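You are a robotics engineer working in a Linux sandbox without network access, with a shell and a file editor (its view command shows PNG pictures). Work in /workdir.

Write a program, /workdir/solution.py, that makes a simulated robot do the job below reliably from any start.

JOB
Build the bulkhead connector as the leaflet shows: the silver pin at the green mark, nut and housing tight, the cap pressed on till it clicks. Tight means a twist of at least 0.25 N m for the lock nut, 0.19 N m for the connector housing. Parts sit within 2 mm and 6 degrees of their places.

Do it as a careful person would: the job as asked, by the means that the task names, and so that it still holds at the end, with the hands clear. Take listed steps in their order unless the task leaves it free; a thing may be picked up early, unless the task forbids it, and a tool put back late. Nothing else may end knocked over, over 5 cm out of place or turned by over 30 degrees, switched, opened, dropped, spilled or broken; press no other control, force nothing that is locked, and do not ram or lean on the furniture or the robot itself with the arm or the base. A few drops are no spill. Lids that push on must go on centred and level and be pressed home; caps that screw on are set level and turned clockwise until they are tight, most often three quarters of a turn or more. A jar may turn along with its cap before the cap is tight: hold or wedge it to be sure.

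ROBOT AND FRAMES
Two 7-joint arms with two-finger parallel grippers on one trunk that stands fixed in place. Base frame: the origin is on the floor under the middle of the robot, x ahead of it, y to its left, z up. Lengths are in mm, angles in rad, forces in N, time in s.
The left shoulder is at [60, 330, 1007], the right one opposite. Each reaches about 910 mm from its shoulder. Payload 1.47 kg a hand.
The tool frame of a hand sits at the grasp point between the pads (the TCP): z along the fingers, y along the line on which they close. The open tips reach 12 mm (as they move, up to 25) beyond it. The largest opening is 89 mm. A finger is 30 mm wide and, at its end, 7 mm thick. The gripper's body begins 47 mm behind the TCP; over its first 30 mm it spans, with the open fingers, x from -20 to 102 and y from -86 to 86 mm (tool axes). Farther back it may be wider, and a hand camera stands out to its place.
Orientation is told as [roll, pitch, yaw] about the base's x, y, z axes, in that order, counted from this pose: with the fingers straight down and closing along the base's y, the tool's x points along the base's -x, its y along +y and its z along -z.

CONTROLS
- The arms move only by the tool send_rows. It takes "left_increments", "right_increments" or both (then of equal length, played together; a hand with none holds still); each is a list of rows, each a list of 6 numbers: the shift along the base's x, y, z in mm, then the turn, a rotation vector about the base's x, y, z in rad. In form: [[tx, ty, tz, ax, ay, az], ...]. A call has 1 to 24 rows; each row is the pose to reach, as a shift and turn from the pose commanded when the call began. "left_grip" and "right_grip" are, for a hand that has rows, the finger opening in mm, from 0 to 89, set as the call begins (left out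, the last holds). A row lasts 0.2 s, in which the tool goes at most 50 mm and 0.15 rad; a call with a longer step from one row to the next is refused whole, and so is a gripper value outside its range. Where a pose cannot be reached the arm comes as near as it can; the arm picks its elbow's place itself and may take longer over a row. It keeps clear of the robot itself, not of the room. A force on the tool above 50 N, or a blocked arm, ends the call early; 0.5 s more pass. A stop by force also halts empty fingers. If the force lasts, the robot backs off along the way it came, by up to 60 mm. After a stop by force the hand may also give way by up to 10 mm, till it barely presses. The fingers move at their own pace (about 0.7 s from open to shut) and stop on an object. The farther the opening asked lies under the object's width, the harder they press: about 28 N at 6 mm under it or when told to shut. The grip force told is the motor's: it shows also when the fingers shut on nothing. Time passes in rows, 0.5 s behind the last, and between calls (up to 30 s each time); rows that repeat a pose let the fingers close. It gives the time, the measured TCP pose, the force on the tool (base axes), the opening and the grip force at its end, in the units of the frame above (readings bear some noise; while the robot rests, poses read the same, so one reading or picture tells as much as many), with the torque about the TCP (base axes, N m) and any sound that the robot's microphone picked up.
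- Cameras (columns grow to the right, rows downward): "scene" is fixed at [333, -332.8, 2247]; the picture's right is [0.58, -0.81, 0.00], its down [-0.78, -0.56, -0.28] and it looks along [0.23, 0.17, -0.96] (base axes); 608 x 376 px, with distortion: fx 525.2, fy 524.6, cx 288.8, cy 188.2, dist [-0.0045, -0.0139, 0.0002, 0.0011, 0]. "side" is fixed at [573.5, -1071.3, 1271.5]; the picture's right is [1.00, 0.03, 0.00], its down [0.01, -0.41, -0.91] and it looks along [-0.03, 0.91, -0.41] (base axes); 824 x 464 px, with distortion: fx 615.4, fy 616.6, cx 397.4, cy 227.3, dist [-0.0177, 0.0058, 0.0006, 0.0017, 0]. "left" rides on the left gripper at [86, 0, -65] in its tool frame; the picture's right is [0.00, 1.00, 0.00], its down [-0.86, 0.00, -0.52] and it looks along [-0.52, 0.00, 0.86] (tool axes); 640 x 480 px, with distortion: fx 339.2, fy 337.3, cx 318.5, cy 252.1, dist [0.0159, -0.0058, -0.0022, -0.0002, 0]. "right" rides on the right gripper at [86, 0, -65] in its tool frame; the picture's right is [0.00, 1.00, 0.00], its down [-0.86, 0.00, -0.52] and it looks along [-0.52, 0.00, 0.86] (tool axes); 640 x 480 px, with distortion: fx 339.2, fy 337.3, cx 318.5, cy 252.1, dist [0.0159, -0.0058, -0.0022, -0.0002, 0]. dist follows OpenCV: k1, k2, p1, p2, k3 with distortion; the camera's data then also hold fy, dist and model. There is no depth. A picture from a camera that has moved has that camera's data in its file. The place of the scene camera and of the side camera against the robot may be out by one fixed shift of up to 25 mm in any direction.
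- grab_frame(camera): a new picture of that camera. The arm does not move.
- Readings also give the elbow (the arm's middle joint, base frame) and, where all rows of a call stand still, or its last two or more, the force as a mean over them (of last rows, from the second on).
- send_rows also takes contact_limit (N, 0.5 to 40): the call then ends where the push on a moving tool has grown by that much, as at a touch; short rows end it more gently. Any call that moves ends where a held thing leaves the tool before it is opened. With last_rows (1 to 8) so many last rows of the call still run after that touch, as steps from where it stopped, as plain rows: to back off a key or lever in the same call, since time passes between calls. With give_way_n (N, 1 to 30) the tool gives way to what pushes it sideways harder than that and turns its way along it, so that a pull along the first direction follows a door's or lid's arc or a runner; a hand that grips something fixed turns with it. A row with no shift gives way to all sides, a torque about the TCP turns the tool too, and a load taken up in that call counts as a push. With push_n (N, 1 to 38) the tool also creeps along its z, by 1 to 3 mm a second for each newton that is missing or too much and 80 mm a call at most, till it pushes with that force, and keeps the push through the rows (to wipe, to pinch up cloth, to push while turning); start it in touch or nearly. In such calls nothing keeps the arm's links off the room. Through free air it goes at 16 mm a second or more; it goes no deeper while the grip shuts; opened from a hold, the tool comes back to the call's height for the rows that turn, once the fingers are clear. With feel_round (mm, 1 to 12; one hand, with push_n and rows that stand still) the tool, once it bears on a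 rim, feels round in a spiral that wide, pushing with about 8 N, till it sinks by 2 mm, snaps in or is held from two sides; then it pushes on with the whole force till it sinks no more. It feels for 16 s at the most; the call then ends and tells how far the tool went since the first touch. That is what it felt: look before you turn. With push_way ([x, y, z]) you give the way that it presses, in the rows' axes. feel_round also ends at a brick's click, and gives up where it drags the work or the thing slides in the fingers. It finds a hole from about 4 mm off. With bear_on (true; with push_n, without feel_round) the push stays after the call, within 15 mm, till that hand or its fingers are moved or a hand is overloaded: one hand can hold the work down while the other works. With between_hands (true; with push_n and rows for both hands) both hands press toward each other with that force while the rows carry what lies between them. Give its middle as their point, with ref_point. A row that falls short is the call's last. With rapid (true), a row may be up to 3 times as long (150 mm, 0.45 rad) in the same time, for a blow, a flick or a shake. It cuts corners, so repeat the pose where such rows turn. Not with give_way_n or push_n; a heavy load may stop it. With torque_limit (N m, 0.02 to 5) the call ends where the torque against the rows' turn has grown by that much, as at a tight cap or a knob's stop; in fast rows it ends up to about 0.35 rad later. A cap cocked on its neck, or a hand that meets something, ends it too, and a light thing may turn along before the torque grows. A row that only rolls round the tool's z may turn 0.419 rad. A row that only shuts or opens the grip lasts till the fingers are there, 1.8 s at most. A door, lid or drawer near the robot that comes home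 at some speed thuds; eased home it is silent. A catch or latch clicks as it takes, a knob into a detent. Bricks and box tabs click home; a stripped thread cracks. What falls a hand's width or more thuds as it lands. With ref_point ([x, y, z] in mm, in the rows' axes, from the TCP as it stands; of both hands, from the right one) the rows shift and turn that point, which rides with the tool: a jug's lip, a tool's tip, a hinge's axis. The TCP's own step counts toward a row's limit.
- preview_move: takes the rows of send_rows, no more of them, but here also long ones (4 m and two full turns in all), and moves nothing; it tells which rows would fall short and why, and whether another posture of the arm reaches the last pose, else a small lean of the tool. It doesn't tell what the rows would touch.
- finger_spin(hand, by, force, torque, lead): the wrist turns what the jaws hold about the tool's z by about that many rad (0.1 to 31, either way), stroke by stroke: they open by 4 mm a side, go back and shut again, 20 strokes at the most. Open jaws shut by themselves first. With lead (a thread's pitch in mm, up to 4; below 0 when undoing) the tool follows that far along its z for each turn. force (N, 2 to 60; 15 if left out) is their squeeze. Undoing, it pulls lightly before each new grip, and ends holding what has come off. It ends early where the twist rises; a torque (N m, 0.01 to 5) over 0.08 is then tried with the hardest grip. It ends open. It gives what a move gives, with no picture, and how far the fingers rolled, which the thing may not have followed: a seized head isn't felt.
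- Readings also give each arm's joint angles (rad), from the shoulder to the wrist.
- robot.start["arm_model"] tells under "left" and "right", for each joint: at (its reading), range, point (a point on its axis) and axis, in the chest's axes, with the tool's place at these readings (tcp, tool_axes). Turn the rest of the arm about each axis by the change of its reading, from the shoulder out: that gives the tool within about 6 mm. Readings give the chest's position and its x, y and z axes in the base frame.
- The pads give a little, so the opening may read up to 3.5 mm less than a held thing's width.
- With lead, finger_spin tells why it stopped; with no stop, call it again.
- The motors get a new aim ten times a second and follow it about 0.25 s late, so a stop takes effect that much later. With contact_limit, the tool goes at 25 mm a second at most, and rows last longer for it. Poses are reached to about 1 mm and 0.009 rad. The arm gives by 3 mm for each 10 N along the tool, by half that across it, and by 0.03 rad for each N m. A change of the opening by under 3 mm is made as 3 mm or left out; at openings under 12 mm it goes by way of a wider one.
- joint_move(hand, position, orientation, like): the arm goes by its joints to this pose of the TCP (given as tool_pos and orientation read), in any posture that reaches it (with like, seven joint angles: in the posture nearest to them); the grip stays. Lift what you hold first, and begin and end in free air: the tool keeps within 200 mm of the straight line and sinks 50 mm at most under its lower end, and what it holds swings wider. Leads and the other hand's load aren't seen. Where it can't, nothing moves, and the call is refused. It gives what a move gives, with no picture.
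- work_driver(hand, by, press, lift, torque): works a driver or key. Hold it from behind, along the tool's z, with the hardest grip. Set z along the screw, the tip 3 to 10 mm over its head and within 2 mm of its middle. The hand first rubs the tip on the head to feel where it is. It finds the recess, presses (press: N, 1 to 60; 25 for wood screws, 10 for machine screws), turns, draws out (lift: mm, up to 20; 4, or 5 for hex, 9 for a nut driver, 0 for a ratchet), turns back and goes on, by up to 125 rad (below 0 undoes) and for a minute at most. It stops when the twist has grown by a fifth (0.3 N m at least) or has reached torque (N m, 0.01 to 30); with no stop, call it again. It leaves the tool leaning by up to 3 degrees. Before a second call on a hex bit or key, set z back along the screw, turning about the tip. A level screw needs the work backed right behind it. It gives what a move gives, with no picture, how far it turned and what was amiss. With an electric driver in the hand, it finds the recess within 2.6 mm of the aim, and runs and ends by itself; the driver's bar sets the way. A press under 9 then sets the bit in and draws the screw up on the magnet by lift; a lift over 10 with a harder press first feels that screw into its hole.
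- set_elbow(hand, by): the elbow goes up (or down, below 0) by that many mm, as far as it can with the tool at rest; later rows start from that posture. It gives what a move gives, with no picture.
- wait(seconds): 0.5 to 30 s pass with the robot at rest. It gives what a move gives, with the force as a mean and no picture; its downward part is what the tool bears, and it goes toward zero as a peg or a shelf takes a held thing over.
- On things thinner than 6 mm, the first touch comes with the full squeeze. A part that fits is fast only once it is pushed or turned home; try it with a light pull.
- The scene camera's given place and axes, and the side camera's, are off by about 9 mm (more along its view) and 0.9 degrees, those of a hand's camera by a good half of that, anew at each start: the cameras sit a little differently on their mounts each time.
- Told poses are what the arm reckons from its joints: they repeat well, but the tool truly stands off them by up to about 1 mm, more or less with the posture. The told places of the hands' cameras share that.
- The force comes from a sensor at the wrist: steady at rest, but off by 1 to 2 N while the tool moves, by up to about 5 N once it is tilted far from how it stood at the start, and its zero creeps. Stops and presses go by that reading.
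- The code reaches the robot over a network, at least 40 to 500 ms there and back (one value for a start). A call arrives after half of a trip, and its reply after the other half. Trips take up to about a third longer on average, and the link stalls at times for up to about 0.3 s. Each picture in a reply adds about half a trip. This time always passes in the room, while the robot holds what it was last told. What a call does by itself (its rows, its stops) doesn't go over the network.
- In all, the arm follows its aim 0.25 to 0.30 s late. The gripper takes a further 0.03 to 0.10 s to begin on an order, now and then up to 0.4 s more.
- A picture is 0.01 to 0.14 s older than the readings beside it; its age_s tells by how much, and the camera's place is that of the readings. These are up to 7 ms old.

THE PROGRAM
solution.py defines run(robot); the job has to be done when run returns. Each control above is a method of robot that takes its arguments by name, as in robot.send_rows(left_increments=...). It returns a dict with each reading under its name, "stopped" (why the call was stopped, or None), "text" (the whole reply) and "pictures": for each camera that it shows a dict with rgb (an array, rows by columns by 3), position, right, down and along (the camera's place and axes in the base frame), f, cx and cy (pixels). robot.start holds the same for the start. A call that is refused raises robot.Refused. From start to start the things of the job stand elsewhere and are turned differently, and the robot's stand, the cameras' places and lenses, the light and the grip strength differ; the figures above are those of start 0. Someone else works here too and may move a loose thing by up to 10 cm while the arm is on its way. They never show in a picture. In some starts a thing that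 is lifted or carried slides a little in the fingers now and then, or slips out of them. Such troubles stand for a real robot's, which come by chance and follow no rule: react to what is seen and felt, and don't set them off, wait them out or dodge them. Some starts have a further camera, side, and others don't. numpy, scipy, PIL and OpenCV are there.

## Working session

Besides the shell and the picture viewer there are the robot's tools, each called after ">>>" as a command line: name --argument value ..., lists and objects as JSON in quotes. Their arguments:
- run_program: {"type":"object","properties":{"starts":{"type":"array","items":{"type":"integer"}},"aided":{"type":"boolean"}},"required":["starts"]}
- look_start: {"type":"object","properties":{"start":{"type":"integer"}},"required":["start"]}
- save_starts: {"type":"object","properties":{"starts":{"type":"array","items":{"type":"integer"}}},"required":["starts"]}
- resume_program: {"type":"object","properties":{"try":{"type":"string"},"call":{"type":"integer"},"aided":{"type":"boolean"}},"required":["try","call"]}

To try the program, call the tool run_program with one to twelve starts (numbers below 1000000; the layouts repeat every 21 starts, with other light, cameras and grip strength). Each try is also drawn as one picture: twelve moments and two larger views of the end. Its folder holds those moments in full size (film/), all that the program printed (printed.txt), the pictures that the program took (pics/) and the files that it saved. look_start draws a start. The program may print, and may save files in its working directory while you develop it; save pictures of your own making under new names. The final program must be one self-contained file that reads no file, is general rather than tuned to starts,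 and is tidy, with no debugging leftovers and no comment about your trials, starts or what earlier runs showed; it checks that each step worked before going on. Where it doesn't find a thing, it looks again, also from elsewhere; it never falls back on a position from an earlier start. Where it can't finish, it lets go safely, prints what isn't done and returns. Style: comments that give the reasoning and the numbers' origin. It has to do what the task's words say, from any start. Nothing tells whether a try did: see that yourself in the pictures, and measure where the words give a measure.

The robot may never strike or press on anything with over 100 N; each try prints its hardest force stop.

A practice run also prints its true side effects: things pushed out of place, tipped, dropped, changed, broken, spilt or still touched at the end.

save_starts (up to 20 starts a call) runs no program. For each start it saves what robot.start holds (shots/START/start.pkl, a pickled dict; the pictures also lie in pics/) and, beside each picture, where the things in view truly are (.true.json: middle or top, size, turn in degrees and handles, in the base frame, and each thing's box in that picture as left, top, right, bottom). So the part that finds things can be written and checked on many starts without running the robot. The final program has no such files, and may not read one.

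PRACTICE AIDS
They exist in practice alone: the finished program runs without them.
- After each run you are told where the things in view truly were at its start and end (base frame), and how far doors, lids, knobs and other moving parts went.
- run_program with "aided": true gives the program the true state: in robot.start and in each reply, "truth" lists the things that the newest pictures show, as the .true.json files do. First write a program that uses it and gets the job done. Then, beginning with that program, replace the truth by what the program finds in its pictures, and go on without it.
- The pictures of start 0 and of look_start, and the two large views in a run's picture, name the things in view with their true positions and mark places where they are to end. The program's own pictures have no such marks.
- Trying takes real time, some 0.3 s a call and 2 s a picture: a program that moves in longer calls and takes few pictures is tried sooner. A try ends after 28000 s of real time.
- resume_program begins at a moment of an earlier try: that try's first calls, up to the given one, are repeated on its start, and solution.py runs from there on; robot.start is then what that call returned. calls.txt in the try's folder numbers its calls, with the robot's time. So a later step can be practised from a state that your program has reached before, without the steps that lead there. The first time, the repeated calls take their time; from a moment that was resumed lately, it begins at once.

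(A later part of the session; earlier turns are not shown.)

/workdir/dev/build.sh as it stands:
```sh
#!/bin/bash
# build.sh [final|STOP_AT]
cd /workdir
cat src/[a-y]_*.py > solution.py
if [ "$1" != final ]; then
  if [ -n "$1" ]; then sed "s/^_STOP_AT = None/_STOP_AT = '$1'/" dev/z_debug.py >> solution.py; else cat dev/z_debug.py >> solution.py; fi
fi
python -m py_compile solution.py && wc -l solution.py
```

>>> resume_program --try "037_start53" --call 68 --aided true

```text
start 53: the program ran to its end; ended at 321 s after 60 calls; force stops 0; side effects: none; picture: runs/041_start53/film.png
truly, at the start (base frame, mm): flange gasket middle [662.0, 172.0, 756.0], turned -93.0 degrees; lower insert middle [798.0, 46.0, 755.0], turned -55.0 degrees; earth pin middle [685.0, -185.0, 787.0], turned -90.0 degrees; contact pin middle [685.0, -221.0, 785.0], turned -90.0 degrees; contact pin middle [645.0, -149.0, 785.0], turned -90.0 degrees; contact pin middle [645.0, -185.0, 785.0], turned -90.0 degrees; contact pin middle [645.0, -221.0, 785.0], turned -90.0 degrees; contact pin middle [685.0, -149.0, 785.0], turned -90.0 degrees; seal disc middle [547.0, 270.0, 744.0], turned 108.0 degrees; upper insert middle [666.0, 289.0, 747.0], turned -172.0 degrees; coding ring middle [822.0, -159.0, 745.0], turned -105.0 degrees; lock nut middle [566.0, 157.0, 745.0], turned 64.0 degrees; connector housing middle [786.0, -56.0, 770.0], turned 146.0 degrees; dust cap middle [735.0, -319.0, 747.0], turned -122.0 degrees; connector shell middle [665.0, 0.0, 763.0], turned -90.0 degrees
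truly, at the end (base frame, mm): flange gasket middle [666.0, 0.0, 766.0], turned -105.0 degrees; lower insert middle [798.0, 46.0, 755.0], turned -55.0 degrees; earth pin middle [685.0, -185.0, 787.0], turned -90.0 degrees; contact pin middle [685.0, -221.0, 785.0], turned -90.0 degrees; contact pin middle [645.0, -149.0, 785.0], turned -90.0 degrees; contact pin middle [645.0, -185.0, 785.0], turned -90.0 degrees; contact pin middle [645.0, -221.0, 785.0], turned -90.0 degrees; contact pin middle [685.0, -149.0, 785.0], turned -90.0 degrees; seal disc middle [547.0, 270.0, 744.0], turned 108.0 degrees; upper insert middle [666.0, 289.0, 747.0], turned -172.0 degrees; coding ring middle [822.0, -159.0, 745.0], turned -105.0 degrees; lock nut middle [566.0, 157.0, 745.0], turned 64.0 degrees; connector housing middle [786.0, -56.0, 770.0], turned 146.0 degrees; dust cap middle [735.0, -319.0, 747.0], turned -122.0 degrees; connector shell middle [665.0, 1.0, 763.0], turned -90.0 degrees; connector leaflet middle [1009.0, 117.0, 873.0], turned -81.0 degrees
```

```bash
cd /workdir; cp -r src old/src_041; dev/build.sh
```

```text
1772 solution.py
```

>>> run_program --starts '[100,101,102,103,104,105,106,107,108,109,110,111]' --aided true

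```text
start 100: the program ran to its end; ended at 762 s after 319 calls; force stops 0; side effects: none; picture: runs/042_start100/film.png
truly, at the start (base frame, mm): flange gasket middle [665.0, 170.0, 756.0], turned -90.0 degrees; lower insert middle [562.0, 339.0, 755.0], turned 175.0 degrees; earth pin middle [685.0, -185.0, 787.0], turned -90.0 degrees; contact pin middle [685.0, -221.0, 785.0], turned -90.0 degrees; contact pin middle [645.0, -149.0, 785.0], turned -90.0 degrees; contact pin middle [645.0, -185.0, 785.0], turned -90.0 degrees; contact pin middle [645.0, -221.0, 785.0], turned -90.0 degrees; contact pin middle [685.0, -149.0, 785.0], turned -90.0 degrees; seal disc middle [759.0, 208.0, 744.0], turned -157.0 degrees; upper insert middle [737.0, 80.0, 747.0], turned 156.0 degrees; coding ring middle [566.0, -228.0, 745.0], turned -157.0 degrees; lock nut middle [681.0, 298.0, 745.0], turned 82.0 degrees; connector housing middle [746.0, -89.0, 770.0], turned -174.0 degrees; dust cap middle [782.0, -271.0, 747.0], turned 61.0 degrees; connector shell middle [665.0, 0.0, 763.0], turned -90.0 degrees
truly, at the end (base frame, mm): flange gasket middle [665.0, 0.0, 766.0], turned -91.0 degrees; lower insert middle [666.0, 1.0, 779.0], turned -91.0 degrees; earth pin middle [665.0, -12.0, 790.0], turned -90.0 degrees; contact pin middle [658.0, -11.0, 799.0], turned -37.0 degrees; contact pin middle [654.0, -5.0, 788.0], turned -61.0 degrees; contact pin middle [665.0, 14.0, 788.0], turned -92.0 degrees; contact pin middle [675.0, -5.0, 788.0], turned -61.0 degrees; contact pin middle [655.0, 8.0, 788.0], turned -34.0 degrees; seal disc middle [759.0, 208.0, 744.0], turned -157.0 degrees; upper insert middle [737.0, 80.0, 747.0],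 turned 156.0 degrees; coding ring middle [566.0, -228.0, 745.0], turned -157.0 degrees; lock nut middle [665.0, 1.0, 772.0], turned 22.0 degrees; connector housing middle [746.0, -89.0, 770.0], turned -174.0 degrees; dust cap middle [782.0, -271.0, 747.0], turned 61.0 degrees
Stopped: a gold pin is not in its hole. Not done: pins, seal disc, upper insert, housing, coding ring, cap.

start 101: the program ran to its end; ended at 1041 s after 421 calls; force stops 0; side effects: none; picture: runs/042_start101/film.png
truly, at the start (base frame, mm): flange gasket middle [665.0, 170.0, 756.0], turned -90.0 degrees; lower insert middle [558.0, 227.0, 755.0], turned 96.0 degrees; earth pin middle [685.0, -185.0, 787.0], turned -90.0 degrees; contact pin middle [685.0, -221.0, 785.0], turned -90.0 degrees; contact pin middle [645.0, -149.0, 785.0], turned -90.0 degrees; contact pin middle [645.0, -185.0, 785.0], turned -90.0 degrees; contact pin middle [645.0, -221.0, 785.0], turned -90.0 degrees; contact pin middle [685.0, -149.0, 785.0], turned -90.0 degrees; seal disc middle [572.0, -60.0, 744.0], turned -118.0 degrees; upper insert middle [753.0, 183.0, 747.0], turned 18.0 degrees; coding ring middle [871.0, -284.0, 745.0], turned 154.0 degrees; lock nut middle [577.0, 135.0, 745.0], turned -153.0 degrees; connector housing middle [784.0, -29.0, 770.0], turned -103.0 degrees; dust cap middle [731.0, -416.0, 747.0], turned -109.0 degrees; connector shell middle [665.0, 0.0, 763.0], turned -90.0 degrees
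truly, at the end (base frame, mm): flange gasket middle [665.0, 0.0, 766.0], turned -90.0 degrees; lower insert middle [666.0, 0.0, 779.0], turned -89.0 degrees; earth pin middle [665.0, -13.0, 790.0], turned -90.0 degrees; contact pin middle [676.0, 6.0, 788.0], turned -58.0 degrees; contact pin middle [654.0, -6.0, 788.0], turned -56.0 degrees; contact pin middle [665.0, 12.0, 788.0], turned -89.0 degrees; contact pin middle [676.0, -6.0, 788.0], turned -63.0 degrees; contact pin middle [654.0, 6.0, 788.0], turned -42.0 degrees; seal disc middle [665.0, 0.0, 800.0], turned -150.0 degrees; upper insert middle [666.0, 0.0, 811.0], turned 30.0 degrees; coding ring middle [666.0, 0.0, 819.0], turned -87.0 degrees; lock nut middle [665.0, 0.0, 772.0], turned -174.0 degrees; connector housing middle [665.0, 0.0, 808.0], turned -134.0 degrees; dust cap middle [665.0, 0.0, 835.0], turned -75.0 degrees
the lock nut slipped out of the fingers; looking again
the coding ring is not where it was; looking again

start 102: the program ran to its end; ended at 958 s after 388 calls; force stops 0; side effects: none; picture: runs/042_start102/film.png
truly, at the start (base frame, mm): flange gasket middle [665.0, 170.0, 756.0], turned -90.0 degrees; lower insert middle [553.0, -73.0, 755.0], turned 76.0 degrees; earth pin middle [685.0, -185.0, 787.0], turned -90.0 degrees; contact pin middle [685.0, -221.0, 785.0], turned -90.0 degrees; contact pin middle [645.0, -149.0, 785.0], turned -90.0 degrees; contact pin middle [645.0, -185.0, 785.0], turned -90.0 degrees; contact pin middle [645.0, -221.0, 785.0], turned -90.0 degrees; contact pin middle [685.0, -149.0, 785.0], turned -90.0 degrees; seal disc middle [595.0, 286.0, 744.0], turned 72.0 degrees; upper insert middle [753.0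, 155.0, 747.0], turned -1.0 degrees; coding ring middle [836.0, -324.0, 745.0], turned 28.0 degrees; lock nut middle [675.0, 279.0, 745.0], turned -119.0 degrees; connector housing middle [828.0, 84.0, 770.0], turned 34.0 degrees; dust cap middle [767.0, -219.0, 747.0], turned -120.0 degrees; connector shell middle [665.0, 0.0, 763.0], turned -90.0 degrees
truly, at the end (base frame, mm): flange gasket middle [665.0, 0.0, 766.0], turned -91.0 degrees; lower insert middle [666.0, 1.0, 779.0], turned -91.0 degrees; earth pin middle [665.0, -12.0, 790.0], turned -91.0 degrees; contact pin middle [676.0, 6.0, 788.0], turned -58.0 degrees; contact pin middle [654.0, -6.0, 788.0], turned -61.0 degrees; contact pin middle [665.0, 13.0, 788.0], turned -89.0 degrees; contact pin middle [676.0, -6.0, 788.0], turned -60.0 degrees; contact pin middle [654.0, 7.0, 788.0], turned -39.0 degrees; seal disc middle [665.0, 1.0, 800.0], turned 29.0 degrees; upper insert middle [665.0, 0.0, 811.0], turned -31.0 degrees; coding ring middle [665.0, 1.0, 819.0], turned 51.0 degrees; lock nut middle [665.0, 0.0, 772.0], turned -179.0 degrees; connector housing middle [665.0, 0.0, 808.0], turned 68.0 degrees; dust cap middle [665.0, 0.0, 835.0], turned -97.0 degrees

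start 103: the program ran to its end; ended at 1033 s after 417 calls; force stops 0; side effects: none; picture: runs/042_start103/film.png
truly, at the start (base frame, mm): flange gasket middle [665.0, 270.0, 756.0], turned -90.0 degrees; lower insert middle [803.0, 274.0, 755.0], turned -130.0 degrees; earth pin middle [685.0, -85.0, 787.0], turned -90.0 degrees; contact pin middle [685.0, -121.0, 785.0], turned -90.0 degrees; contact pin middle [645.0, -49.0, 785.0], turned -90.0 degrees; contact pin middle [645.0, -85.0, 785.0], turned -90.0 degrees; contact pin middle [645.0, -121.0, 785.0], turned -90.0 degrees; contact pin middle [685.0, -49.0, 785.0], turned -90.0 degrees; seal disc middle [723.0, 396.0, 744.0], turned 143.0 degrees; upper insert middle [566.0, 265.0, 747.0], turned -149.0 degrees; coding ring middle [577.0, 36.0, 745.0], turned -8.0 degrees; lock nut middle [612.0, 398.0, 745.0], turned 76.0 degrees; connector housing middle [804.0, 20.0, 770.0], turned -73.0 degrees; dust cap middle [830.0, -136.0, 747.0], turned 7.0 degrees; connector shell middle [665.0, 100.0, 763.0], turned -90.0 degrees
truly, at the end (base frame, mm): flange gasket middle [666.0, 100.0, 766.0], turned -87.0 degrees; lower insert middle [666.0, 100.0, 779.0], turned -91.0 degrees; earth pin middle [664.0, 87.0, 790.0], turned -91.0 degrees; contact pin middle [675.0, 93.0, 788.0], turned -52.0 degrees; contact pin middle [654.0, 106.0, 788.0], turned -78.0 degrees; contact pin middle [665.0, 112.0, 788.0], turned -50.0 degrees; contact pin middle [676.0, 106.0, 788.0], turned -76.0 degrees; contact pin middle [654.0, 94.0, 788.0], turned -91.0 degrees; seal disc middle [665.0, 100.0, 800.0], turned 89.0 degrees; upper insert middle [664.0, 100.0, 811.0], turned 149.0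 degrees; coding ring middle [665.0, 100.0, 819.0], turned 32.0 degrees; lock nut middle [665.0, 100.0, 772.0], turned 1.0 degrees; connector housing middle [665.0, 100.0, 808.0], turned -21.0 degrees; dust cap middle [665.0, 100.0, 835.0], turned 27.0 degrees; connector shell middle [665.0, 100.0, 763.0], turned -91.0 degrees; harness clip middle [1029.0, -446.0, 752.0], turned -20.0 degrees

start 104: the program ran to its end; ended at 380 s after 145 calls; force stops 0; side effects: none; picture: runs/042_start104/film.png
truly, at the start (base frame, mm): flange gasket middle [665.0, 70.0, 756.0], turned -90.0 degrees; lower insert middle [894.0, 84.0, 755.0], turned -4.0 degrees; earth pin middle [685.0, -285.0, 787.0], turned -90.0 degrees; contact pin middle [685.0, -321.0, 785.0], turned -90.0 degrees; contact pin middle [645.0, -249.0, 785.0], turned -90.0 degrees; contact pin middle [645.0, -285.0, 785.0], turned -90.0 degrees; contact pin middle [645.0, -321.0, 785.0], turned -90.0 degrees; contact pin middle [685.0, -249.0, 785.0], turned -90.0 degrees; seal disc middle [790.0, -43.0, 744.0], turned 123.0 degrees; upper insert middle [748.0, 260.0, 747.0], turned -128.0 degrees; coding ring middle [567.0, -203.0, 745.0], turned 12.0 degrees; lock nut middle [590.0, 171.0, 745.0], turned 28.0 degrees; connector housing middle [783.0, -229.0, 770.0], turned -66.0 degrees; dust cap middle [729.0, -392.0, 747.0], turned -49.0 degrees
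truly, at the end (base frame, mm): flange gasket middle [665.0, -100.0, 766.0], turned -113.0 degrees; lower insert middle [930.0, 28.0, 755.0], turned 25.0 degrees; earth pin middle [685.0, -285.0, 787.0], turned -90.0 degrees; contact pin middle [685.0, -321.0, 785.0], turned -90.0 degrees; contact pin middle [645.0, -249.0, 785.0], turned -90.0 degrees; contact pin middle [645.0, -285.0, 785.0], turned -90.0 degrees; contact pin middle [645.0, -321.0, 785.0], turned -90.0 degrees; contact pin middle [685.0, -249.0, 785.0], turned -90.0 degrees; seal disc middle [790.0, -43.0, 744.0], turned 123.0 degrees; upper insert middle [748.0, 260.0, 747.0], turned -128.0 degrees; coding ring middle [567.0, -203.0, 745.0], turned 12.0 degrees; lock nut middle [665.0, -100.0, 772.0], turned -3.0 degrees; connector housing middle [783.0, -229.0, 770.0], turned -66.0 degrees; dust cap middle [729.0, -392.0, 747.0], turned -49.0 degrees; connector leaflet middle [966.0, -218.0, 873.0], turned -90.0 degrees; connector shell middle [665.0, -100.0, 763.0], turned -91.0 degrees
the lower insert is not where it was; looking again
Stopped: there is no clear way to take the lower insert. Not done: lower insert, pins, seal disc, upper insert, housing, coding ring, cap.

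start 105: the program ran to its end; ended at 1397 s after 602 calls; force stops 0; side effects: none; picture: runs/042_start105/film.png
truly, at the start (base frame, mm): flange gasket middle [665.0, 170.0, 756.0], turned -90.0 degrees; lower insert middle [575.0, -86.0, 755.0], turned -26.0 degrees; earth pin middle [685.0, -185.0, 787.0], turned -90.0 degrees; contact pin middle [685.0, -221.0, 785.0], turned -90.0 degrees; contact pin middle [645.0, -149.0, 785.0], turned -90.0 degrees; contact pin middle [645.0, -185.0, 785.0], turned -90.0 degrees; contact pin middle [645.0, -221.0, 785.0], turned -90.0 degrees; contact pin middle [685.0, -149.0, 785.0], turned -90.0 degrees; seal disc middle [792.0, 49.0, 744.0], turned -162.0 degrees; upper insert middle [577.0, 45.0, 747.0], turned 46.0 degrees; coding ring middle [763.0, -415.0, 745.0], turned -46.0 degrees; lock nut middle [762.0, 369.0, 745.0], turned 20.0 degrees; connector housing middle [805.0, -127.0, 770.0], turned -54.0 degrees; dust cap middle [731.0, -304.0, 747.0], turned 42.0 degrees; connector shell middle [665.0, 0.0, 763.0], turned -90.0 degrees
truly, at the end (base frame, mm): flange gasket middle [665.0, 0.0, 766.0], turned -90.0 degrees; lower insert middle [666.0, 1.0, 779.0], turned -90.0 degrees; earth pin middle [665.0, -11.0, 790.0], turned -90.0 degrees; contact pin middle [570.0, -290.0, 744.0], turned 133.0 degrees; contact pin middle [655.0, 8.0, 788.0], turned -73.0 degrees; contact pin middle [665.0, 13.0, 788.0], turned -90.0 degrees; contact pin middle [645.0, -221.0, 785.0], turned -90.0 degrees; contact pin middle [655.0, -5.0, 788.0], turned -71.0 degrees; seal disc middle [792.0, 49.0, 744.0], turned -162.0 degrees; upper insert middle [577.0, 45.0, 747.0], turned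 46.0 degrees; coding ring middle [763.0, -415.0, 745.0], turned -46.0 degrees; lock nut middle [665.0, 1.0, 772.0], turned -25.0 degrees; connector housing middle [805.0, -127.0, 770.0], turned -54.0 degrees; dust cap middle [731.0, -304.0, 747.0], turned 42.0 degrees
the lock nut slipped out of the fingers; looking again
the gold pin slipped out of the fingers; looking again
the fingers did not close on the gold pin; looking again
the gold pin slipped out of the fingers; looking again
the gold pin slipped out of the fingers; looking again
the fingers did not close on the gold pin; looking again
the fingers did not close on the gold pin; looking again
the fingers did not close on the gold pin; looking again
the fingers did not close on the gold pin; looking again
the fingers did not close on the gold pin; looking again
the fingers did not close on the gold pin; looking again
the fingers did not close on the gold pin; looking again
Stopped: the gold pin could not be fitted. Not done: pins, seal disc, upper insert, housing, coding ring, cap.

start 106: the program ran to its end; ended at 864 s after 380 calls; force stops 0; side effects: none; picture: runs/042_start106/film.png
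truly, at the start (base frame, mm): flange gasket middle [665.0, 170.0, 756.0], turned -90.0 degrees; lower insert middle [779.0, -164.0, 755.0], turned -126.0 degrees; earth pin middle [685.0, -185.0, 787.0], turned -90.0 degrees; contact pin middle [685.0, -221.0, 785.0], turned -90.0 degrees; contact pin middle [645.0, -149.0, 785.0], turned -90.0 degrees; contact pin middle [645.0, -185.0, 785.0], turned -90.0 degrees; contact pin middle [645.0, -221.0, 785.0], turned -90.0 degrees; contact pin middle [685.0, -149.0, 785.0], turned -90.0 degrees; seal disc middle [760.0, 288.0, 744.0], turned 100.0 degrees; upper insert middle [550.0, 59.0, 747.0], turned -60.0 degrees; coding ring middle [548.0, -125.0, 745.0], turned -133.0 degrees; lock nut middle [633.0, 273.0, 745.0], turned -5.0 degrees; connector housing middle [844.0, -8.0, 770.0], turned -171.0 degrees; dust cap middle [676.0, -301.0, 747.0], turned -96.0 degrees; connector shell middle [665.0, 0.0, 763.0], turned -90.0 degrees
truly, at the end (base frame, mm): flange gasket middle [666.0, 0.0, 766.0], turned -90.0 degrees; lower insert middle [666.0, 0.0, 779.0], turned -90.0 degrees; earth pin middle [665.0, -13.0, 790.0], turned -94.0 degrees; contact pin middle [676.0, 6.0, 788.0], turned -60.0 degrees; contact pin middle [654.0, -7.0, 788.0], turned -59.0 degrees; contact pin middle [665.0, 12.0, 788.0], turned -91.0 degrees; contact pin middle [675.0, -7.0, 788.0], turned -58.0 degrees; contact pin middle [654.0, 6.0, 788.0], turned -30.0 degrees; seal disc middle [665.0, 0.0, 800.0], turned 89.0 degrees; upper insert middle [665.0, 0.0, 811.0], turned -90.0 degrees; coding ring middle [665.0, 0.0, 819.0], turned -118.0 degrees; lock nut middle [665.0, 0.0, 772.0], turned 3.0 degrees; connector housing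 middle [665.0, 0.0, 808.0], turned -131.0 degrees; dust cap middle [665.0, 0.0, 835.0], turned -42.0 degrees

start 107: the program ran to its end; ended at 883 s after 383 calls; force stops 0; side effects: none; picture: runs/042_start107/film.png
truly, at the start (base frame, mm): flange gasket middle [665.0, 170.0, 756.0], turned -90.0 degrees; lower insert middle [661.0, 269.0, 755.0], turned -149.0 degrees; earth pin middle [685.0, -185.0, 787.0], turned -90.0 degrees; contact pin middle [685.0, -221.0, 785.0], turned -90.0 degrees; contact pin middle [645.0, -149.0, 785.0], turned -90.0 degrees; contact pin middle [645.0, -185.0, 785.0], turned -90.0 degrees; contact pin middle [645.0, -221.0, 785.0], turned -90.0 degrees; contact pin middle [685.0, -149.0, 785.0], turned -90.0 degrees; seal disc middle [747.0, 210.0, 744.0], turned 74.0 degrees; upper insert middle [579.0, 253.0, 747.0], turned -136.0 degrees; coding ring middle [798.0, -296.0, 745.0], turned 86.0 degrees; lock nut middle [552.0, 137.0, 745.0], turned 102.0 degrees; connector housing middle [780.0, -156.0, 770.0], turned 58.0 degrees; dust cap middle [569.0, -272.0, 747.0], turned 55.0 degrees; connector shell middle [665.0, 0.0, 763.0], turned -90.0 degrees
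truly, at the end (base frame, mm): flange gasket middle [665.0, 0.0, 766.0], turned -91.0 degrees; lower insert middle [666.0, 0.0, 779.0], turned -90.0 degrees; earth pin middle [665.0, -13.0, 790.0], turned -90.0 degrees; contact pin middle [676.0, 6.0, 788.0], turned -59.0 degrees; contact pin middle [654.0, -6.0, 788.0], turned -59.0 degrees; contact pin middle [665.0, 12.0, 788.0], turned -91.0 degrees; contact pin middle [676.0, -7.0, 788.0], turned -60.0 degrees; contact pin middle [654.0, 6.0, 788.0], turned -45.0 degrees; seal disc middle [665.0, -1.0, 800.0], turned 30.0 degrees; upper insert middle [665.0, 0.0, 811.0], turned 150.0 degrees; coding ring middle [665.0, 0.0, 819.0], turned 113.0 degrees; lock nut middle [665.0, 0.0, 772.0], turned 80.0 degrees; connector housing middle [665.0, 0.0, 808.0], turned 80.0 degrees; dust cap middle [665.0, 0.0, 835.0], turned 28.0 degrees

start 108: the program ran to its end; ended at 952 s after 387 calls; force stops 0; side effects: none; picture: runs/042_start108/film.png
truly, at the start (base frame, mm): flange gasket middle [665.0, 170.0, 756.0], turned -90.0 degrees; lower insert middle [718.0, 298.0, 755.0], turned 21.0 degrees; earth pin middle [685.0, -185.0, 787.0], turned -90.0 degrees; contact pin middle [685.0, -221.0, 785.0], turned -90.0 degrees; contact pin middle [645.0, -149.0, 785.0], turned -90.0 degrees; contact pin middle [645.0, -185.0, 785.0], turned -90.0 degrees; contact pin middle [645.0, -221.0, 785.0], turned -90.0 degrees; contact pin middle [685.0, -149.0, 785.0], turned -90.0 degrees; seal disc middle [564.0, 43.0, 744.0], turned 153.0 degrees; upper insert middle [707.0, 96.0, 747.0], turned -152.0 degrees; coding ring middle [799.0, -182.0, 745.0], turned -84.0 degrees; lock nut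 middle [562.0, 253.0, 745.0], turned -35.0 degrees; connector housing middle [807.0, 20.0, 770.0], turned -111.0 degrees; dust cap middle [694.0, -354.0, 747.0], turned -5.0 degrees; connector shell middle [665.0, 0.0, 763.0], turned -90.0 degrees
truly, at the end (base frame, mm): flange gasket middle [665.0, 1.0, 766.0], turned -90.0 degrees; lower insert middle [666.0, 1.0, 779.0], turned -90.0 degrees; earth pin middle [665.0, -12.0, 790.0], turned -89.0 degrees; contact pin middle [676.0, -6.0, 788.0], turned -38.0 degrees; contact pin middle [654.0, 7.0, 788.0], turned -74.0 degrees; contact pin middle [665.0, 13.0, 788.0], turned -93.0 degrees; contact pin middle [676.0, 7.0, 788.0], turned -91.0 degrees; contact pin middle [654.0, -5.0, 788.0], turned -74.0 degrees; seal disc middle [665.0, 1.0, 800.0], turned 150.0 degrees; upper insert middle [665.0, 0.0, 811.0], turned -90.0 degrees; coding ring middle [666.0, 0.0, 819.0], turned -71.0 degrees; lock nut middle [665.0, 0.0, 772.0], turned -17.0 degrees; connector housing middle [665.0, 0.0, 808.0], turned -67.0 degrees; dust cap middle [665.0, 0.0, 835.0], turned 48.0 degrees

start 109: the program ran to its end; ended at 944 s after 397 calls; force stops 0; side effects: none; picture: runs/042_start109/film.png
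truly, at the start (base frame, mm): flange gasket middle [660.0, 171.0, 756.0], turned -89.0 degrees; lower insert middle [773.0, 36.0, 755.0], turned 72.0 degrees; earth pin middle [685.0, -185.0, 787.0], turned -90.0 degrees; contact pin middle [685.0, -221.0, 785.0], turned -90.0 degrees; contact pin middle [645.0, -149.0, 785.0], turned -90.0 degrees; contact pin middle [645.0, -185.0, 785.0], turned -90.0 degrees; contact pin middle [645.0, -221.0, 785.0], turned -90.0 degrees; contact pin middle [685.0, -149.0, 785.0], turned -90.0 degrees; seal disc middle [593.0, 364.0, 744.0], turned -142.0 degrees; upper insert middle [770.0, 236.0, 747.0], turned 140.0 degrees; coding ring middle [565.0, -120.0, 745.0], turned 17.0 degrees; lock nut middle [574.0, 174.0, 745.0], turned -61.0 degrees; connector housing middle [775.0, -174.0, 770.0], turned 172.0 degrees; dust cap middle [610.0, -408.0, 747.0], turned -126.0 degrees
truly, at the end (base frame, mm): flange gasket middle [665.0, 0.0, 766.0], turned -90.0 degrees; lower insert middle [666.0, 0.0, 779.0], turned -90.0 degrees; earth pin middle [665.0, -12.0, 790.0], turned -91.0 degrees; contact pin middle [676.0, 6.0, 788.0], turned -62.0 degrees; contact pin middle [654.0, -6.0, 788.0], turned -60.0 degrees; contact pin middle [665.0, 13.0, 788.0], turned -91.0 degrees; contact pin middle [676.0, -6.0, 788.0], turned -61.0 degrees; contact pin middle [654.0, 7.0, 788.0], turned -46.0 degrees; seal disc middle [665.0, 0.0, 800.0], turned -150.0 degrees; upper insert middle [666.0, 0.0, 811.0], turned 90.0 degrees; coding ring middle [665.0, 0.0, 819.0], turned 33.0 degrees; lock nut middle [665.0, 0.0, 772.0], turned -75.0 degrees; connector housing middle [665.0, 0.0, 808.0], turned -166.0 degrees; dust cap middle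 [665.0, 0.0, 835.0], turned -133.0 degrees

start 110: the program ran to its end; ended at 962 s after 395 calls; force stops 0; side effects: none; picture: runs/042_start110/film.png
truly, at the start (base frame, mm): flange gasket middle [665.0, 270.0, 756.0], turned -90.0 degrees; lower insert middle [835.0, 66.0, 755.0], turned 175.0 degrees; earth pin middle [685.0, -85.0, 787.0], turned -90.0 degrees; contact pin middle [685.0, -121.0, 785.0], turned -90.0 degrees; contact pin middle [645.0, -49.0, 785.0], turned -90.0 degrees; contact pin middle [645.0, -85.0, 785.0], turned -90.0 degrees; contact pin middle [645.0, -121.0, 785.0], turned -90.0 degrees; contact pin middle [685.0, -49.0, 785.0], turned -90.0 degrees; seal disc middle [561.0, 158.0, 744.0], turned -150.0 degrees; upper insert middle [766.0, 373.0, 747.0], turned -109.0 degrees; coding ring middle [750.0, 116.0, 745.0], turned 75.0 degrees; lock nut middle [655.0, 402.0, 745.0], turned -131.0 degrees; connector housing middle [779.0, -28.0, 770.0], turned -64.0 degrees; dust cap middle [794.0, -124.0, 747.0], turned 71.0 degrees
truly, at the end (base frame, mm): flange gasket middle [665.0, 100.0, 766.0], turned -86.0 degrees; lower insert middle [666.0, 100.0, 779.0], turned -91.0 degrees; earth pin middle [665.0, 88.0, 790.0], turned -90.0 degrees; contact pin middle [676.0, 106.0, 788.0], turned -73.0 degrees; contact pin middle [654.0, 94.0, 788.0], turned -61.0 degrees; contact pin middle [665.0, 112.0, 788.0], turned -47.0 degrees; contact pin middle [676.0, 93.0, 788.0], turned -92.0 degrees; contact pin middle [654.0, 106.0, 788.0], turned -96.0 degrees; seal disc middle [665.0, 100.0, 800.0], turned -151.0 degrees; upper insert middle [665.0, 100.0, 811.0], turned -152.0 degrees; coding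 ring middle [665.0, 100.0, 819.0], turned 68.0 degrees; lock nut middle [665.0, 100.0, 772.0], turned -133.0 degrees; connector housing middle [665.0, 100.0, 808.0], turned -45.0 degrees; dust cap middle [665.0, 100.0, 835.0], turned 92.0 degrees; connector shell middle [665.0, 100.0, 763.0], turned -90.0 degrees

start 111: the program ran to its end; ended at 1130 s after 449 calls; force stops 0; side effects: none; picture: runs/042_start111/film.png
truly, at the start (base frame, mm): flange gasket middle [715.0, 220.0, 756.0], turned -90.0 degrees; lower insert middle [605.0, 67.0, 755.0], turned -57.0 degrees; earth pin middle [735.0, -135.0, 787.0], turned -90.0 degrees; contact pin middle [735.0, -171.0, 785.0], turned -90.0 degrees; contact pin middle [695.0, -99.0, 785.0], turned -90.0 degrees; contact pin middle [695.0, -135.0, 785.0], turned -90.0 degrees; contact pin middle [695.0, -171.0, 785.0], turned -90.0 degrees; contact pin middle [735.0, -99.0, 785.0], turned -90.0 degrees; seal disc middle [857.0, 191.0, 744.0], turned -61.0 degrees; upper insert middle [598.0, 183.0, 747.0], turned -17.0 degrees; coding ring middle [644.0, -252.0, 745.0], turned 110.0 degrees; lock nut middle [783.0, 325.0, 745.0], turned 39.0 degrees; connector housing middle [870.0, 101.0, 770.0], turned 67.0 degrees; dust cap middle [738.0, -286.0, 747.0], turned -37.0 degrees; connector shell middle [715.0, 50.0, 763.0], turned -90.0 degrees
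truly, at the end (base frame, mm): flange gasket middle [714.0, 50.0, 766.0], turned -114.0 degrees; lower insert middle [716.0, 50.0, 779.0], turned -91.0 degrees; earth pin middle [715.0, 37.0, 790.0], turned -92.0 degrees; contact pin middle [726.0, 56.0, 788.0], turned -60.0 degrees; contact pin middle [704.0, 44.0, 788.0], turned -63.0 degrees; contact pin middle [715.0, 63.0, 788.0], turned -61.0 degrees; contact pin middle [725.0, 44.0, 788.0], turned -63.0 degrees; contact pin middle [705.0, 57.0, 788.0], turned -44.0 degrees; seal disc middle [715.0, 50.0, 800.0], turned -31.0 degrees; upper insert middle [715.0, 50.0, 811.0], turned -31.0 degrees; coding ring middle [715.0, 50.0, 819.0], turned 94.0 degrees; lock nut middle [715.0, 50.0, 772.0], turned 15.0 degrees; connector housing middle [715.0, 50.0, 808.0], turned 128.0 degrees; dust cap middle [715.0, 50.0, 835.0], turned -12.0 degrees
the lock nut slipped out of the fingers; looking again
the lower insert is not where it was; looking again
```

```bash
cd /workdir; awk '/STEP pins/{f=1} f' runs/042_start100/log.txt | tail -50 | cut -c1-230
```

```text
  inhand gold pin moved [0. 0. 0.] [0. 0. 0.] [0.6, 0.91] | before err [0.1 0.1 2.4] dyaw 0.0 truetilt 0 | after err [0.1 0.1 2.4] dyaw 0.0 truetilt 0
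  anchor [665.    0.6 740. ] yaw -0.1 tilt 0.0 | shell [-0. -0.  0.] yaw -0.4 tilt 0.0 [([665.0, 0.0], -90.0)] [1.0, 1.0]
    r lower t597 n44 [672.2 -11.6 862.8] e [-0.5 -0.1 -0.4] h60 F [ 0.1  0.  -0.4] Mz 0.0 w 5.7 26.7 
    r grip t599 n1 [672.2 -11.6 862.9] e [0.  0.  0.1] h60 F [ 0.   0.  -0.3] Mz -0.01 w 16.1 0.0 
  look v039_pins_look_at call 239
  anchor [665.    0.3 740. ] yaw 0.0 tilt 0.0 | shell [-0.1 -0.2  0. ] yaw -0.4 tilt 0.0 [([665.0, 0.0], -90.0)] [1.0, 0.6]
  holes ['silver pin', 'gold pin', None, 'gold pin', 'gold pin', 'gold pin']
 take gold pin right h5 lean 19 -> h30 lean 19 gap 7 [ 685.1 -220.2  744.7] yaw 0.0 tilt 0.0 to [675.4   6.2 780. ] cost 0.0 spare 172 103
  look v040_pins_take call 242
  resight [ 685.3 -220.   745.4] yaw 0.0 tilt 0.0 [0.91] err [0.3 1.  1.4] dyaw 0.0 truetilt 0
    r lower t613 n14 [ 679.  -220.7  828. ] e [ 0.5 -0.1 -0.5] h5 F [-0.1 -0.1 -0.3] Mz 0.0 w 19.5 0.0 
    r grip t614 n1 [ 678.9 -220.8  827.9] e [-0.1 -0.1 -0.1] h5 F [-0.1 -0.2 -0.3] Mz 0.0 w 6.0 27.5 
  look v041_pins_insert call 248
  inhand gold pin moved [0. 0. 0.] [0. 0. 0.] [0.6, 0.91] | before err [ 0.6  6.7 17.9] dyaw 0.0 truetilt 9 | after err [ 0.6  6.7 17.9] dyaw 0.0 truetilt 9
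  anchor [665.1   0.7 740. ] yaw 0.0 tilt 0.0 | shell [-0.2  0.2  0. ] yaw 0.2 tilt 0.0 [([665.0, 1.0], -90.0)] [1.0, 1.0]
    r lower t630 n43 [670.6   4.1 895.1] e [ 0.7  0.3 32. ] h31 F [ 0.3 -0.1  0.8] Mz 0.01 w 6.0 26.6 ['stopped in row 6 (right hand): F']
    r lower t635 n23 [672.1   4.5 894.5] e [ 1.4  0.2 31.4] h31 F [0.2 0.1 0.2] Mz 0.0 w 6.0 27.0 ['stopped in row 8 (right hand): F']
    r lower t640 n23 [669.5   3.8 894.4] e [ 0.5  0.5 31.3] h31 F [0.1 0.3 0.2] Mz -0.01 w 6.0 27.1 ['stopped in row 8 (right hand): F']
    r lower t646 n23 [670.5   5.  894.2] e [ 1.1  0.4 31.1] h31 F [0.  0.  0.2] Mz 0.0 w 6.0 27.4 ['stopped in row 8 (right hand): F']
    r lower t651 n23 [671.5   2.8 893.6] e [ 1.2 -0.3 30.5] h30 F [ 0.  -0.2  0.4] Mz 0.01 w 6.0 27.2 ['stopped in row 8 (right hand): F']
    r lower t657 n22 [671.8   4.7 893. ] e [ 0.2 -0.1 29.9] h31 F [0.5 0.3 0.1] Mz 0.0 w 6.0 26.8 ['stopped in row 8 (right hand): F']
    r lower t662 n22 [667.9   3.3 893.2] e [-0.2  0.5 30.1] h31 F [0.5 0.6 0.9] Mz -0.01 w 6.0 27.2 ['stopped in row 8 (right hand): F']
  look v042_pins_insert call 277
  inhand gold pin moved [0. 0. 0.] [0. 0. 0.] [1.0, 1.0] | before err [ 7.1  7.7 16.7] dyaw 0.0 truetilt 16 | after err [ 7.1  7.7 16.7] dyaw 0.0 truetilt 16
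  anchor [665.    0.7 740. ] yaw 0.0 tilt 0.0 | shell [-0.2  0.2  0. ] yaw 0.2 tilt 0.0 [([665.0, 1.0], -90.0)] [1.0, 1.0]
    r lower t676 n42 [671.1   4.7 892.2] e [ 1.3  0.8 29.1] h31 F [0.4 0.2 0.1] Mz 0.0 w 6.0 27.4 ['stopped in row 7 (right hand): F']
    r lower t682 n22 [671.7   5.  892.1] e [ 1.1  0.6 29. ] h31 F [0.6 0.2 0.3] Mz 0.01 w 6.0 26.7 ['stopped in row 8 (right hand): F']
    r lower t687 n22 [669.4   4.2 891.1] e [ 0.5  0.9 28. ] h31 F [ 0.4 -0.3  0.5] Mz 0.0 w 6.0 27.9 ['stopped in row 8 (right hand): F']
    r lower t693 n21 [670.6   5.5 889.6] e [ 1.3  0.9 26.5] h31 F [ 0.1 -0.3  0.5] Mz 0.0 w 6.0 27.3 ['stopped in row 9 (right hand): F']
    r lower t698 n21 [671.1   3.6 888.6] e [ 0.9  0.5 25.5] h31 F [ 0.1 -0.1  0.3] Mz 0.01 w 6.0 26.9 ['stopped in row 9 (right hand): F']
    r lower t704 n19 [671.5   5.8 885.6] e [ 0.   0.9 22.5] h31 F [ 0.4 -0.8 -0.7] Mz 0.01 w 6.0 27.1 ['stopped in row 9 (right hand): F']
    r lower t712 n18 [668.    2.3 863.7] e [-0.  -0.5  0.6] h31 F [ 1.1 -1.6  1.4] Mz 0.02 w 6.0 27.1 
    r grip t713 n1 [668.2   3.1 863. ] e [ 0.2  0.8 -0.7] h31 F [-0.2 -0.1 -0.5] Mz 0.0 w 16.1 0.0 
  look v043_pins_look_at call 302
  anchor [665.3   0.3 740. ] yaw -0.0 tilt 0.0 | shell [-0.3  0.3  0. ] yaw -0.3 tilt 0.0 [([665.0, 1.0], -90.0)] [1.0, 0.65]
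  look v044_pins_look_at call 304
  anchor [664.9   0.1 740. ] yaw -0.0 tilt 0.0 | shell [-0.3  0.3  0. ] yaw -0.3 tilt 0.0 [([665.0, 1.0], -90.0)] [0.97, 0.0]
  look v045_pins_look_at call 307
  anchor [664.9   0.7 740. ] yaw -0.1 tilt 0.0 | shell [-0.3  0.3  0. ] yaw 0.2 tilt 0.0 [([665.0, 1.0], -90.0)] [0.97, 0.8]
  holes ['silver pin', 'gold pin', None, 'gold pin', 'gold pin', None]
  look v046_pins_look_at call 310
  look v047_pins_seek_fallen call 313
  look v048_pins_seek_fallen call 315
  look v049_pins_seek_fallen call 318
  look v050_pins_seek_fallen call 320
  find_fallen -0.68 4 [ 780.9 -274.9  812.9] tilt 154
  look v051_pins_look_at call 322
  SEEK gold pin trust True False fallen False None   cpu 2
PRINT Stopped: a gold pin is not in its hole. Not done: pins, seal disc, upper insert, housing, coding ring, cap.
END call 324 cpu 22
```

```bash
cd /workdir; awk '/STEP lower/{f=1} f' runs/042_start104/log.txt | tail -50 | cut -c1-230; echo; awk '/STEP pins/{f=1} f' runs/042_start105/log.txt | grep -E "SEEK|find_fallen| take |set_down|PRINT|resight|holes|STEP|grip|lower" | tail -70 | cut -c1-230
```

```text
STEP lower_insert call 137 cpu 17
 take lower insert left h-39 lean 52 -> h-134 lean 52 gap 7 [896.7  85.3 740. ] yaw -3.7 tilt 0.0 to [580. 100. 740.] cost 23.7 spare 8 46
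  look v022_lower_insert_take call 141
  resight None [0.82] 
PRINT the lower insert is not where it was; looking again
  look v023_lower_insert_look_at call 144
  SEEK lower insert trust True True fallen False [931.4  26.4 740. ] yaw 24.8 tilt 0.0 axis h157 err [ 1.  -0.7  0.5] dyaw -0.2 truetilt 0 cpu 0
PRINT Stopped: there is no clear way to take the lower insert. Not done: lower insert, pins, seal disc, upper insert, housing, coding ring, cap.
END call 146 cpu 18

    r grip t878 n1 [ 593.8 -264.6  768. ] e [-0.2  0.2 -0.4] h60 F [-1.1  0.8  2. ] Mz -0.04 w 6.0 21.7 
  set_down [ 600.5 -289.5  744.3] yaw 150.0 tilt 90.0
PRINT the gold pin slipped out of the fingers; looking again
  find_fallen 0.44 4 [ 568.4 -290.1  744.3] tilt 92
  find_fallen 2.10 7 [ 569.4 -287.9  744.2] tilt 88
  SEEK gold pin trust False True fallen True [ 540.9 -317.3  742.4] yaw -105.1 tilt 87.5 axis h46 err [0.4 1.1 0.2] dyaw 0.0 truetilt 88 cpu 3
 take gold pin right h46 lean 8 -> h-120 lean 6 gap 7 [ 540.9 -317.3  742.4] yaw -105.1 tilt 87.5 to [ 600.5 -314.5  744.3] cost 3.2 spare 245 189
    r lower t943 n18 [ 564.8 -293.2  766.6] e [ 0.1 -0.5  2.4] h46 F [-0.4  0.6  0.1] Mz -0.01 w 20.0 0.1 ['stopped in row 18 (right hand): F']
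    r take t944 n2 [ 564.9 -293.3  766.6] e [ 0.1 -0.1  1. ] h46 F [-1.   0.7  2.3] Mz -0.03 w 20.0 0.4 
    r grip t946 n1 [ 564.9 -293.   766.4] e [ 0.   0.3 -0.2] h46 F [-0.7  0.3  2.1] Mz 0.0 w 8.5 21.8 
    r grip t947 n1 [ 565.4 -293.8  766.5] e [ 0.5 -0.8  0.1] h46 F [ 0.7 -1.   2.4] Mz 0.01 w 20.0 0.1 
PRINT the fingers did not close on the gold pin; looking again
  find_fallen 0.43 4 [ 568.9 -290.3  745.6] tilt 91
  find_fallen 2.08 7 [ 569.  -289.1  744.3] tilt 92
  SEEK gold pin trust False True fallen True [ 541.  -319.1  743.1] yaw -42.8 tilt 88.4 axis h47 err [-1.  -0.1  0.3] dyaw 0.0 truetilt 88 cpu 3
 take gold pin right h47 lean 8 -> h-120 lean 6 gap 7 [ 541.  -319.1  743.1] yaw -42.8 tilt 88.4 to [ 600.5 -314.5  744.2] cost 3.3 spare 242 189
    r lower t1009 n18 [ 564.9 -293.7  766.5] e [0.2 0.  2.1] h47 F [-0.8  0.5  0. ] Mz -0.02 w 19.6 0.0 ['stopped in row 18 (right hand): F']
    r take t1010 n2 [ 564.9 -293.7  766.5] e [0. 0. 1.] h47 F [-1.5  0.7  2.1] Mz -0.02 w 19.6 0.0 
    r grip t1011 n1 [ 565.1 -293.7  766.3] e [ 0.2  0.  -0.2] h47 F [-1.   0.7  1.8] Mz -0.02 w 8.8 21.9 
    r grip t1012 n1 [ 565.7 -294.3  766.4] e [ 0.6 -0.6  0.1] h47 F [-0.4 -0.1  2.4] Mz -0.01 w 19.2 0.2 
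PRINT the fingers did not close on the gold pin; looking again
  find_fallen 0.43 4 [ 569.7 -290.1  744.6] tilt 92
  find_fallen 2.08 7 [ 570.2 -288.9  744.1] tilt 88
  SEEK gold pin trust False True fallen True [ 542.2 -318.9  742.6] yaw -19.9 tilt 88.0 axis h47 err [0.2 1.1 0.1] dyaw 0.0 truetilt 88 cpu 3
 take gold pin right h47 lean 8 -> h-120 lean 6 gap 7 [ 542.2 -318.9  742.6] yaw -19.9 tilt 88.0 to [ 600.5 -314.5  744.3] cost 3.3 spare 242 189
    r lower t1074 n19 [ 566.2 -293.5  766.7] e [0.5 0.2 2.5] h47 F [-0.7  1.2 -0.1] Mz -0.03 w 20.4 0.1 ['stopped in row 18 (right hand): F']
    r take t1075 n2 [ 566.2 -293.5  766.7] e [0. 0. 1.] h47 F [-1.5  0.8  2.2] Mz -0.04 w 20.4 0.6 
    r grip t1077 n1 [ 566.2 -293.5  766.4] e [ 0.   0.  -0.3] h47 F [-1.5  0.9  2.3] Mz -0.02 w 8.8 21.9 
    r grip t1078 n1 [ 566.7 -294.3  766.6] e [ 0.5 -0.8  0.2] h47 F [ 0.  -0.2  2.4] Mz -0.01 w 19.2 0.1 
PRINT the fingers did not close on the gold pin; looking again
  find_fallen 0.44 4 [ 570.2 -289.7  744.8] tilt 93
  find_fallen 2.16 7 [ 570.2 -289.6  744.4] tilt 88
  SEEK gold pin trust False True fallen True [ 542.  -319.3  743.1] yaw -36.5 tilt 88.2 axis h47 err [0.2 0.4 0.4] dyaw 0.0 truetilt 88 cpu 3
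 take gold pin right h47 lean 8 -> h-120 lean 6 gap 7 [ 542.  -319.3  743.1] yaw -36.5 tilt 88.2 to [ 600.5 -314.5  744.2] cost 3.3 spare 242 189
    r lower t1139 n18 [ 565.6 -294.8  766.6] e [-0.2 -0.6  2.1] h47 F [-0.7  1.2  0.1] Mz -0.02 w 19.6 0.1 ['stopped in row 17 (right hand): F']
    r take t1140 n2 [ 565.7 -294.8  766.5] e [0.1 0.  0.9] h47 F [-1.   1.   2.1] Mz -0.03 w 19.6 0.1 
    r grip t1141 n1 [ 566.  -295.3  766.2] e [ 0.3 -0.5 -0.3] h47 F [ 0.  -0.4  1.8] Mz -0.01 w 8.5 22.0 
    r grip t1142 n1 [ 565.7 -294.3  766.4] e [-0.3  1.   0.2] h47 F [-0.9  1.   2.8] Mz -0.03 w 19.2 0.2 
PRINT the fingers did not close on the gold pin; looking again
  find_fallen 0.38 4 [ 571.2 -290.3  744.5] tilt 93
  find_fallen 2.10 7 [ 570.7 -289.3  744.1] tilt 88
  SEEK gold pin trust False True fallen True [ 541.5 -318.   742.5] yaw 156.8 tilt 87.7 axis h45 err [-0.3  0.7  0.1] dyaw 0.0 truetilt 88 cpu 3
 take gold pin right h45 lean 8 -> h-120 lean 6 gap 7 [ 541.5 -318.   742.5] yaw 156.8 tilt 87.7 to [ 600.5 -314.5  744.3] cost 3.2 spare 244 189
    r lower t1204 n18 [ 566.3 -293.5  766.9] e [0.3 0.4 2.7] h45 F [-0.7  0.9 -0.7] Mz -0.02 w 20.4 0.2 ['stopped in row 17 (right hand): F']
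    r take t1205 n2 [ 566.4 -293.5  766.8] e [0.1 0.  0.9] h45 F [-0.9  1.1  1.7] Mz -0.03 w 20.4 0.1 
    r grip t1206 n1 [ 566.4 -293.3  766.6] e [ 0.   0.2 -0.2] h44 F [-0.8  1.   1.8] Mz -0.03 w 8.8 21.7 
    r grip t1208 n1 [ 566.7 -293.7  766.8] e [ 0.3 -0.4  0.2] h44 F [-0.7  1.1  2.1] Mz -0.04 w 19.2 0.1 
PRINT the fingers did not close on the gold pin; looking again
  find_fallen 0.43 4 [ 570.4 -290.3  744.5] tilt 93
  find_fallen 2.21 7 [ 570.7 -289.8  743.8] tilt 89
  SEEK gold pin trust False True fallen True [ 542.  -319.   742.8] yaw -43.4 tilt 88.6 axis h46 err [-0.3  0.2 -0.2] dyaw 0.0 truetilt 88 cpu 3
 take gold pin right h46 lean 7 -> h-120 lean 6 gap 7 [ 542.  -319.   742.8] yaw -43.4 tilt 88.6 to [ 600.5 -314.5  743.5] cost 3.2 spare 240 189
    r lower t1269 n17 [ 566.5 -294.2  766.7] e [0.2 0.  2.7] h45 F [-1.2  1.5  0.1] Mz -0.03 w 20.0 0.2 ['stopped in row 17 (right hand): F']
    r take t1270 n2 [ 566.4 -293.9  766.6] e [-0.1  0.3  0.9] h46 F [-0.5 -0.1  1.5] Mz -0.02 w 20.4 0.5 
    r grip t1271 n1 [ 566.2 -293.9  766.5] e [-0.2  0.  -0.1] h46 F [-0.4  0.7  2.2] Mz -0.03 w 8.8 21.8 
    r grip t1272 n1 [ 565.8 -293.1  766.5] e [-0.4  0.8  0. ] h46 F [-1.1  1.5  3. ] Mz -0.03 w 19.2 0.0 
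PRINT the fingers did not close on the gold pin; looking again
  find_fallen 0.50 4 [ 570.1 -291.3  744.7] tilt 93
  find_fallen 2.12 7 [ 570.1 -289.8  744.2] tilt 93
  SEEK gold pin trust False True fallen True [ 541.2 -318.9  742.2] yaw 134.4 tilt 87.1 axis h45 err [-0.9  0.2  0.2] dyaw 0.0 truetilt 88 cpu 3
 take gold pin right h45 lean 9 -> h-120 lean 6 gap 7 [ 541.2 -318.9  742.2] yaw 134.4 tilt 87.1 to [ 600.5 -314.5  744.1] cost 3.2 spare 246 189
    r lower t1334 n18 [ 565.3 -294.5  766.8] e [0.  0.1 2.6] h45 F [-1.   0.5  2.3] Mz -0.02 w 20.4 0.0 
    r take t1336 n2 [ 565.5 -294.6  766.7] e [ 0.2 -0.1  0.9] h45 F [-2.8  0.4  5.9] Mz -0.03 w 20.4 0.0 
    r grip t1337 n1 [ 565.6 -294.1  766.4] e [ 0.1  0.5 -0.3] h45 F [-2.6  1.3  6.1] Mz -0.02 w 8.5 22.0 
    r grip t1338 n1 [ 565.5 -294.1  766.6] e [-0.1  0.   0.2] h45 F [-0.4  0.5  0. ] Mz -0.01 w 20.0 0.0 
PRINT the fingers did not close on the gold pin; looking again
  find_fallen 0.48 4 [ 570.6 -290.5  745.7] tilt 90
  find_fallen 2.82 8 [ 570.8 -289.   743.9] tilt 87
  SEEK gold pin trust False True fallen True [ 542.4 -318.4  742. ] yaw 133.9 tilt 87.4 axis h46 err [ 0.8  1.  -0.1] dyaw 0.0 truetilt 88 cpu 3
PRINT Stopped: the gold pin could not be fitted. Not done: pins, seal disc, upper insert, housing, coding ring, cap.
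```

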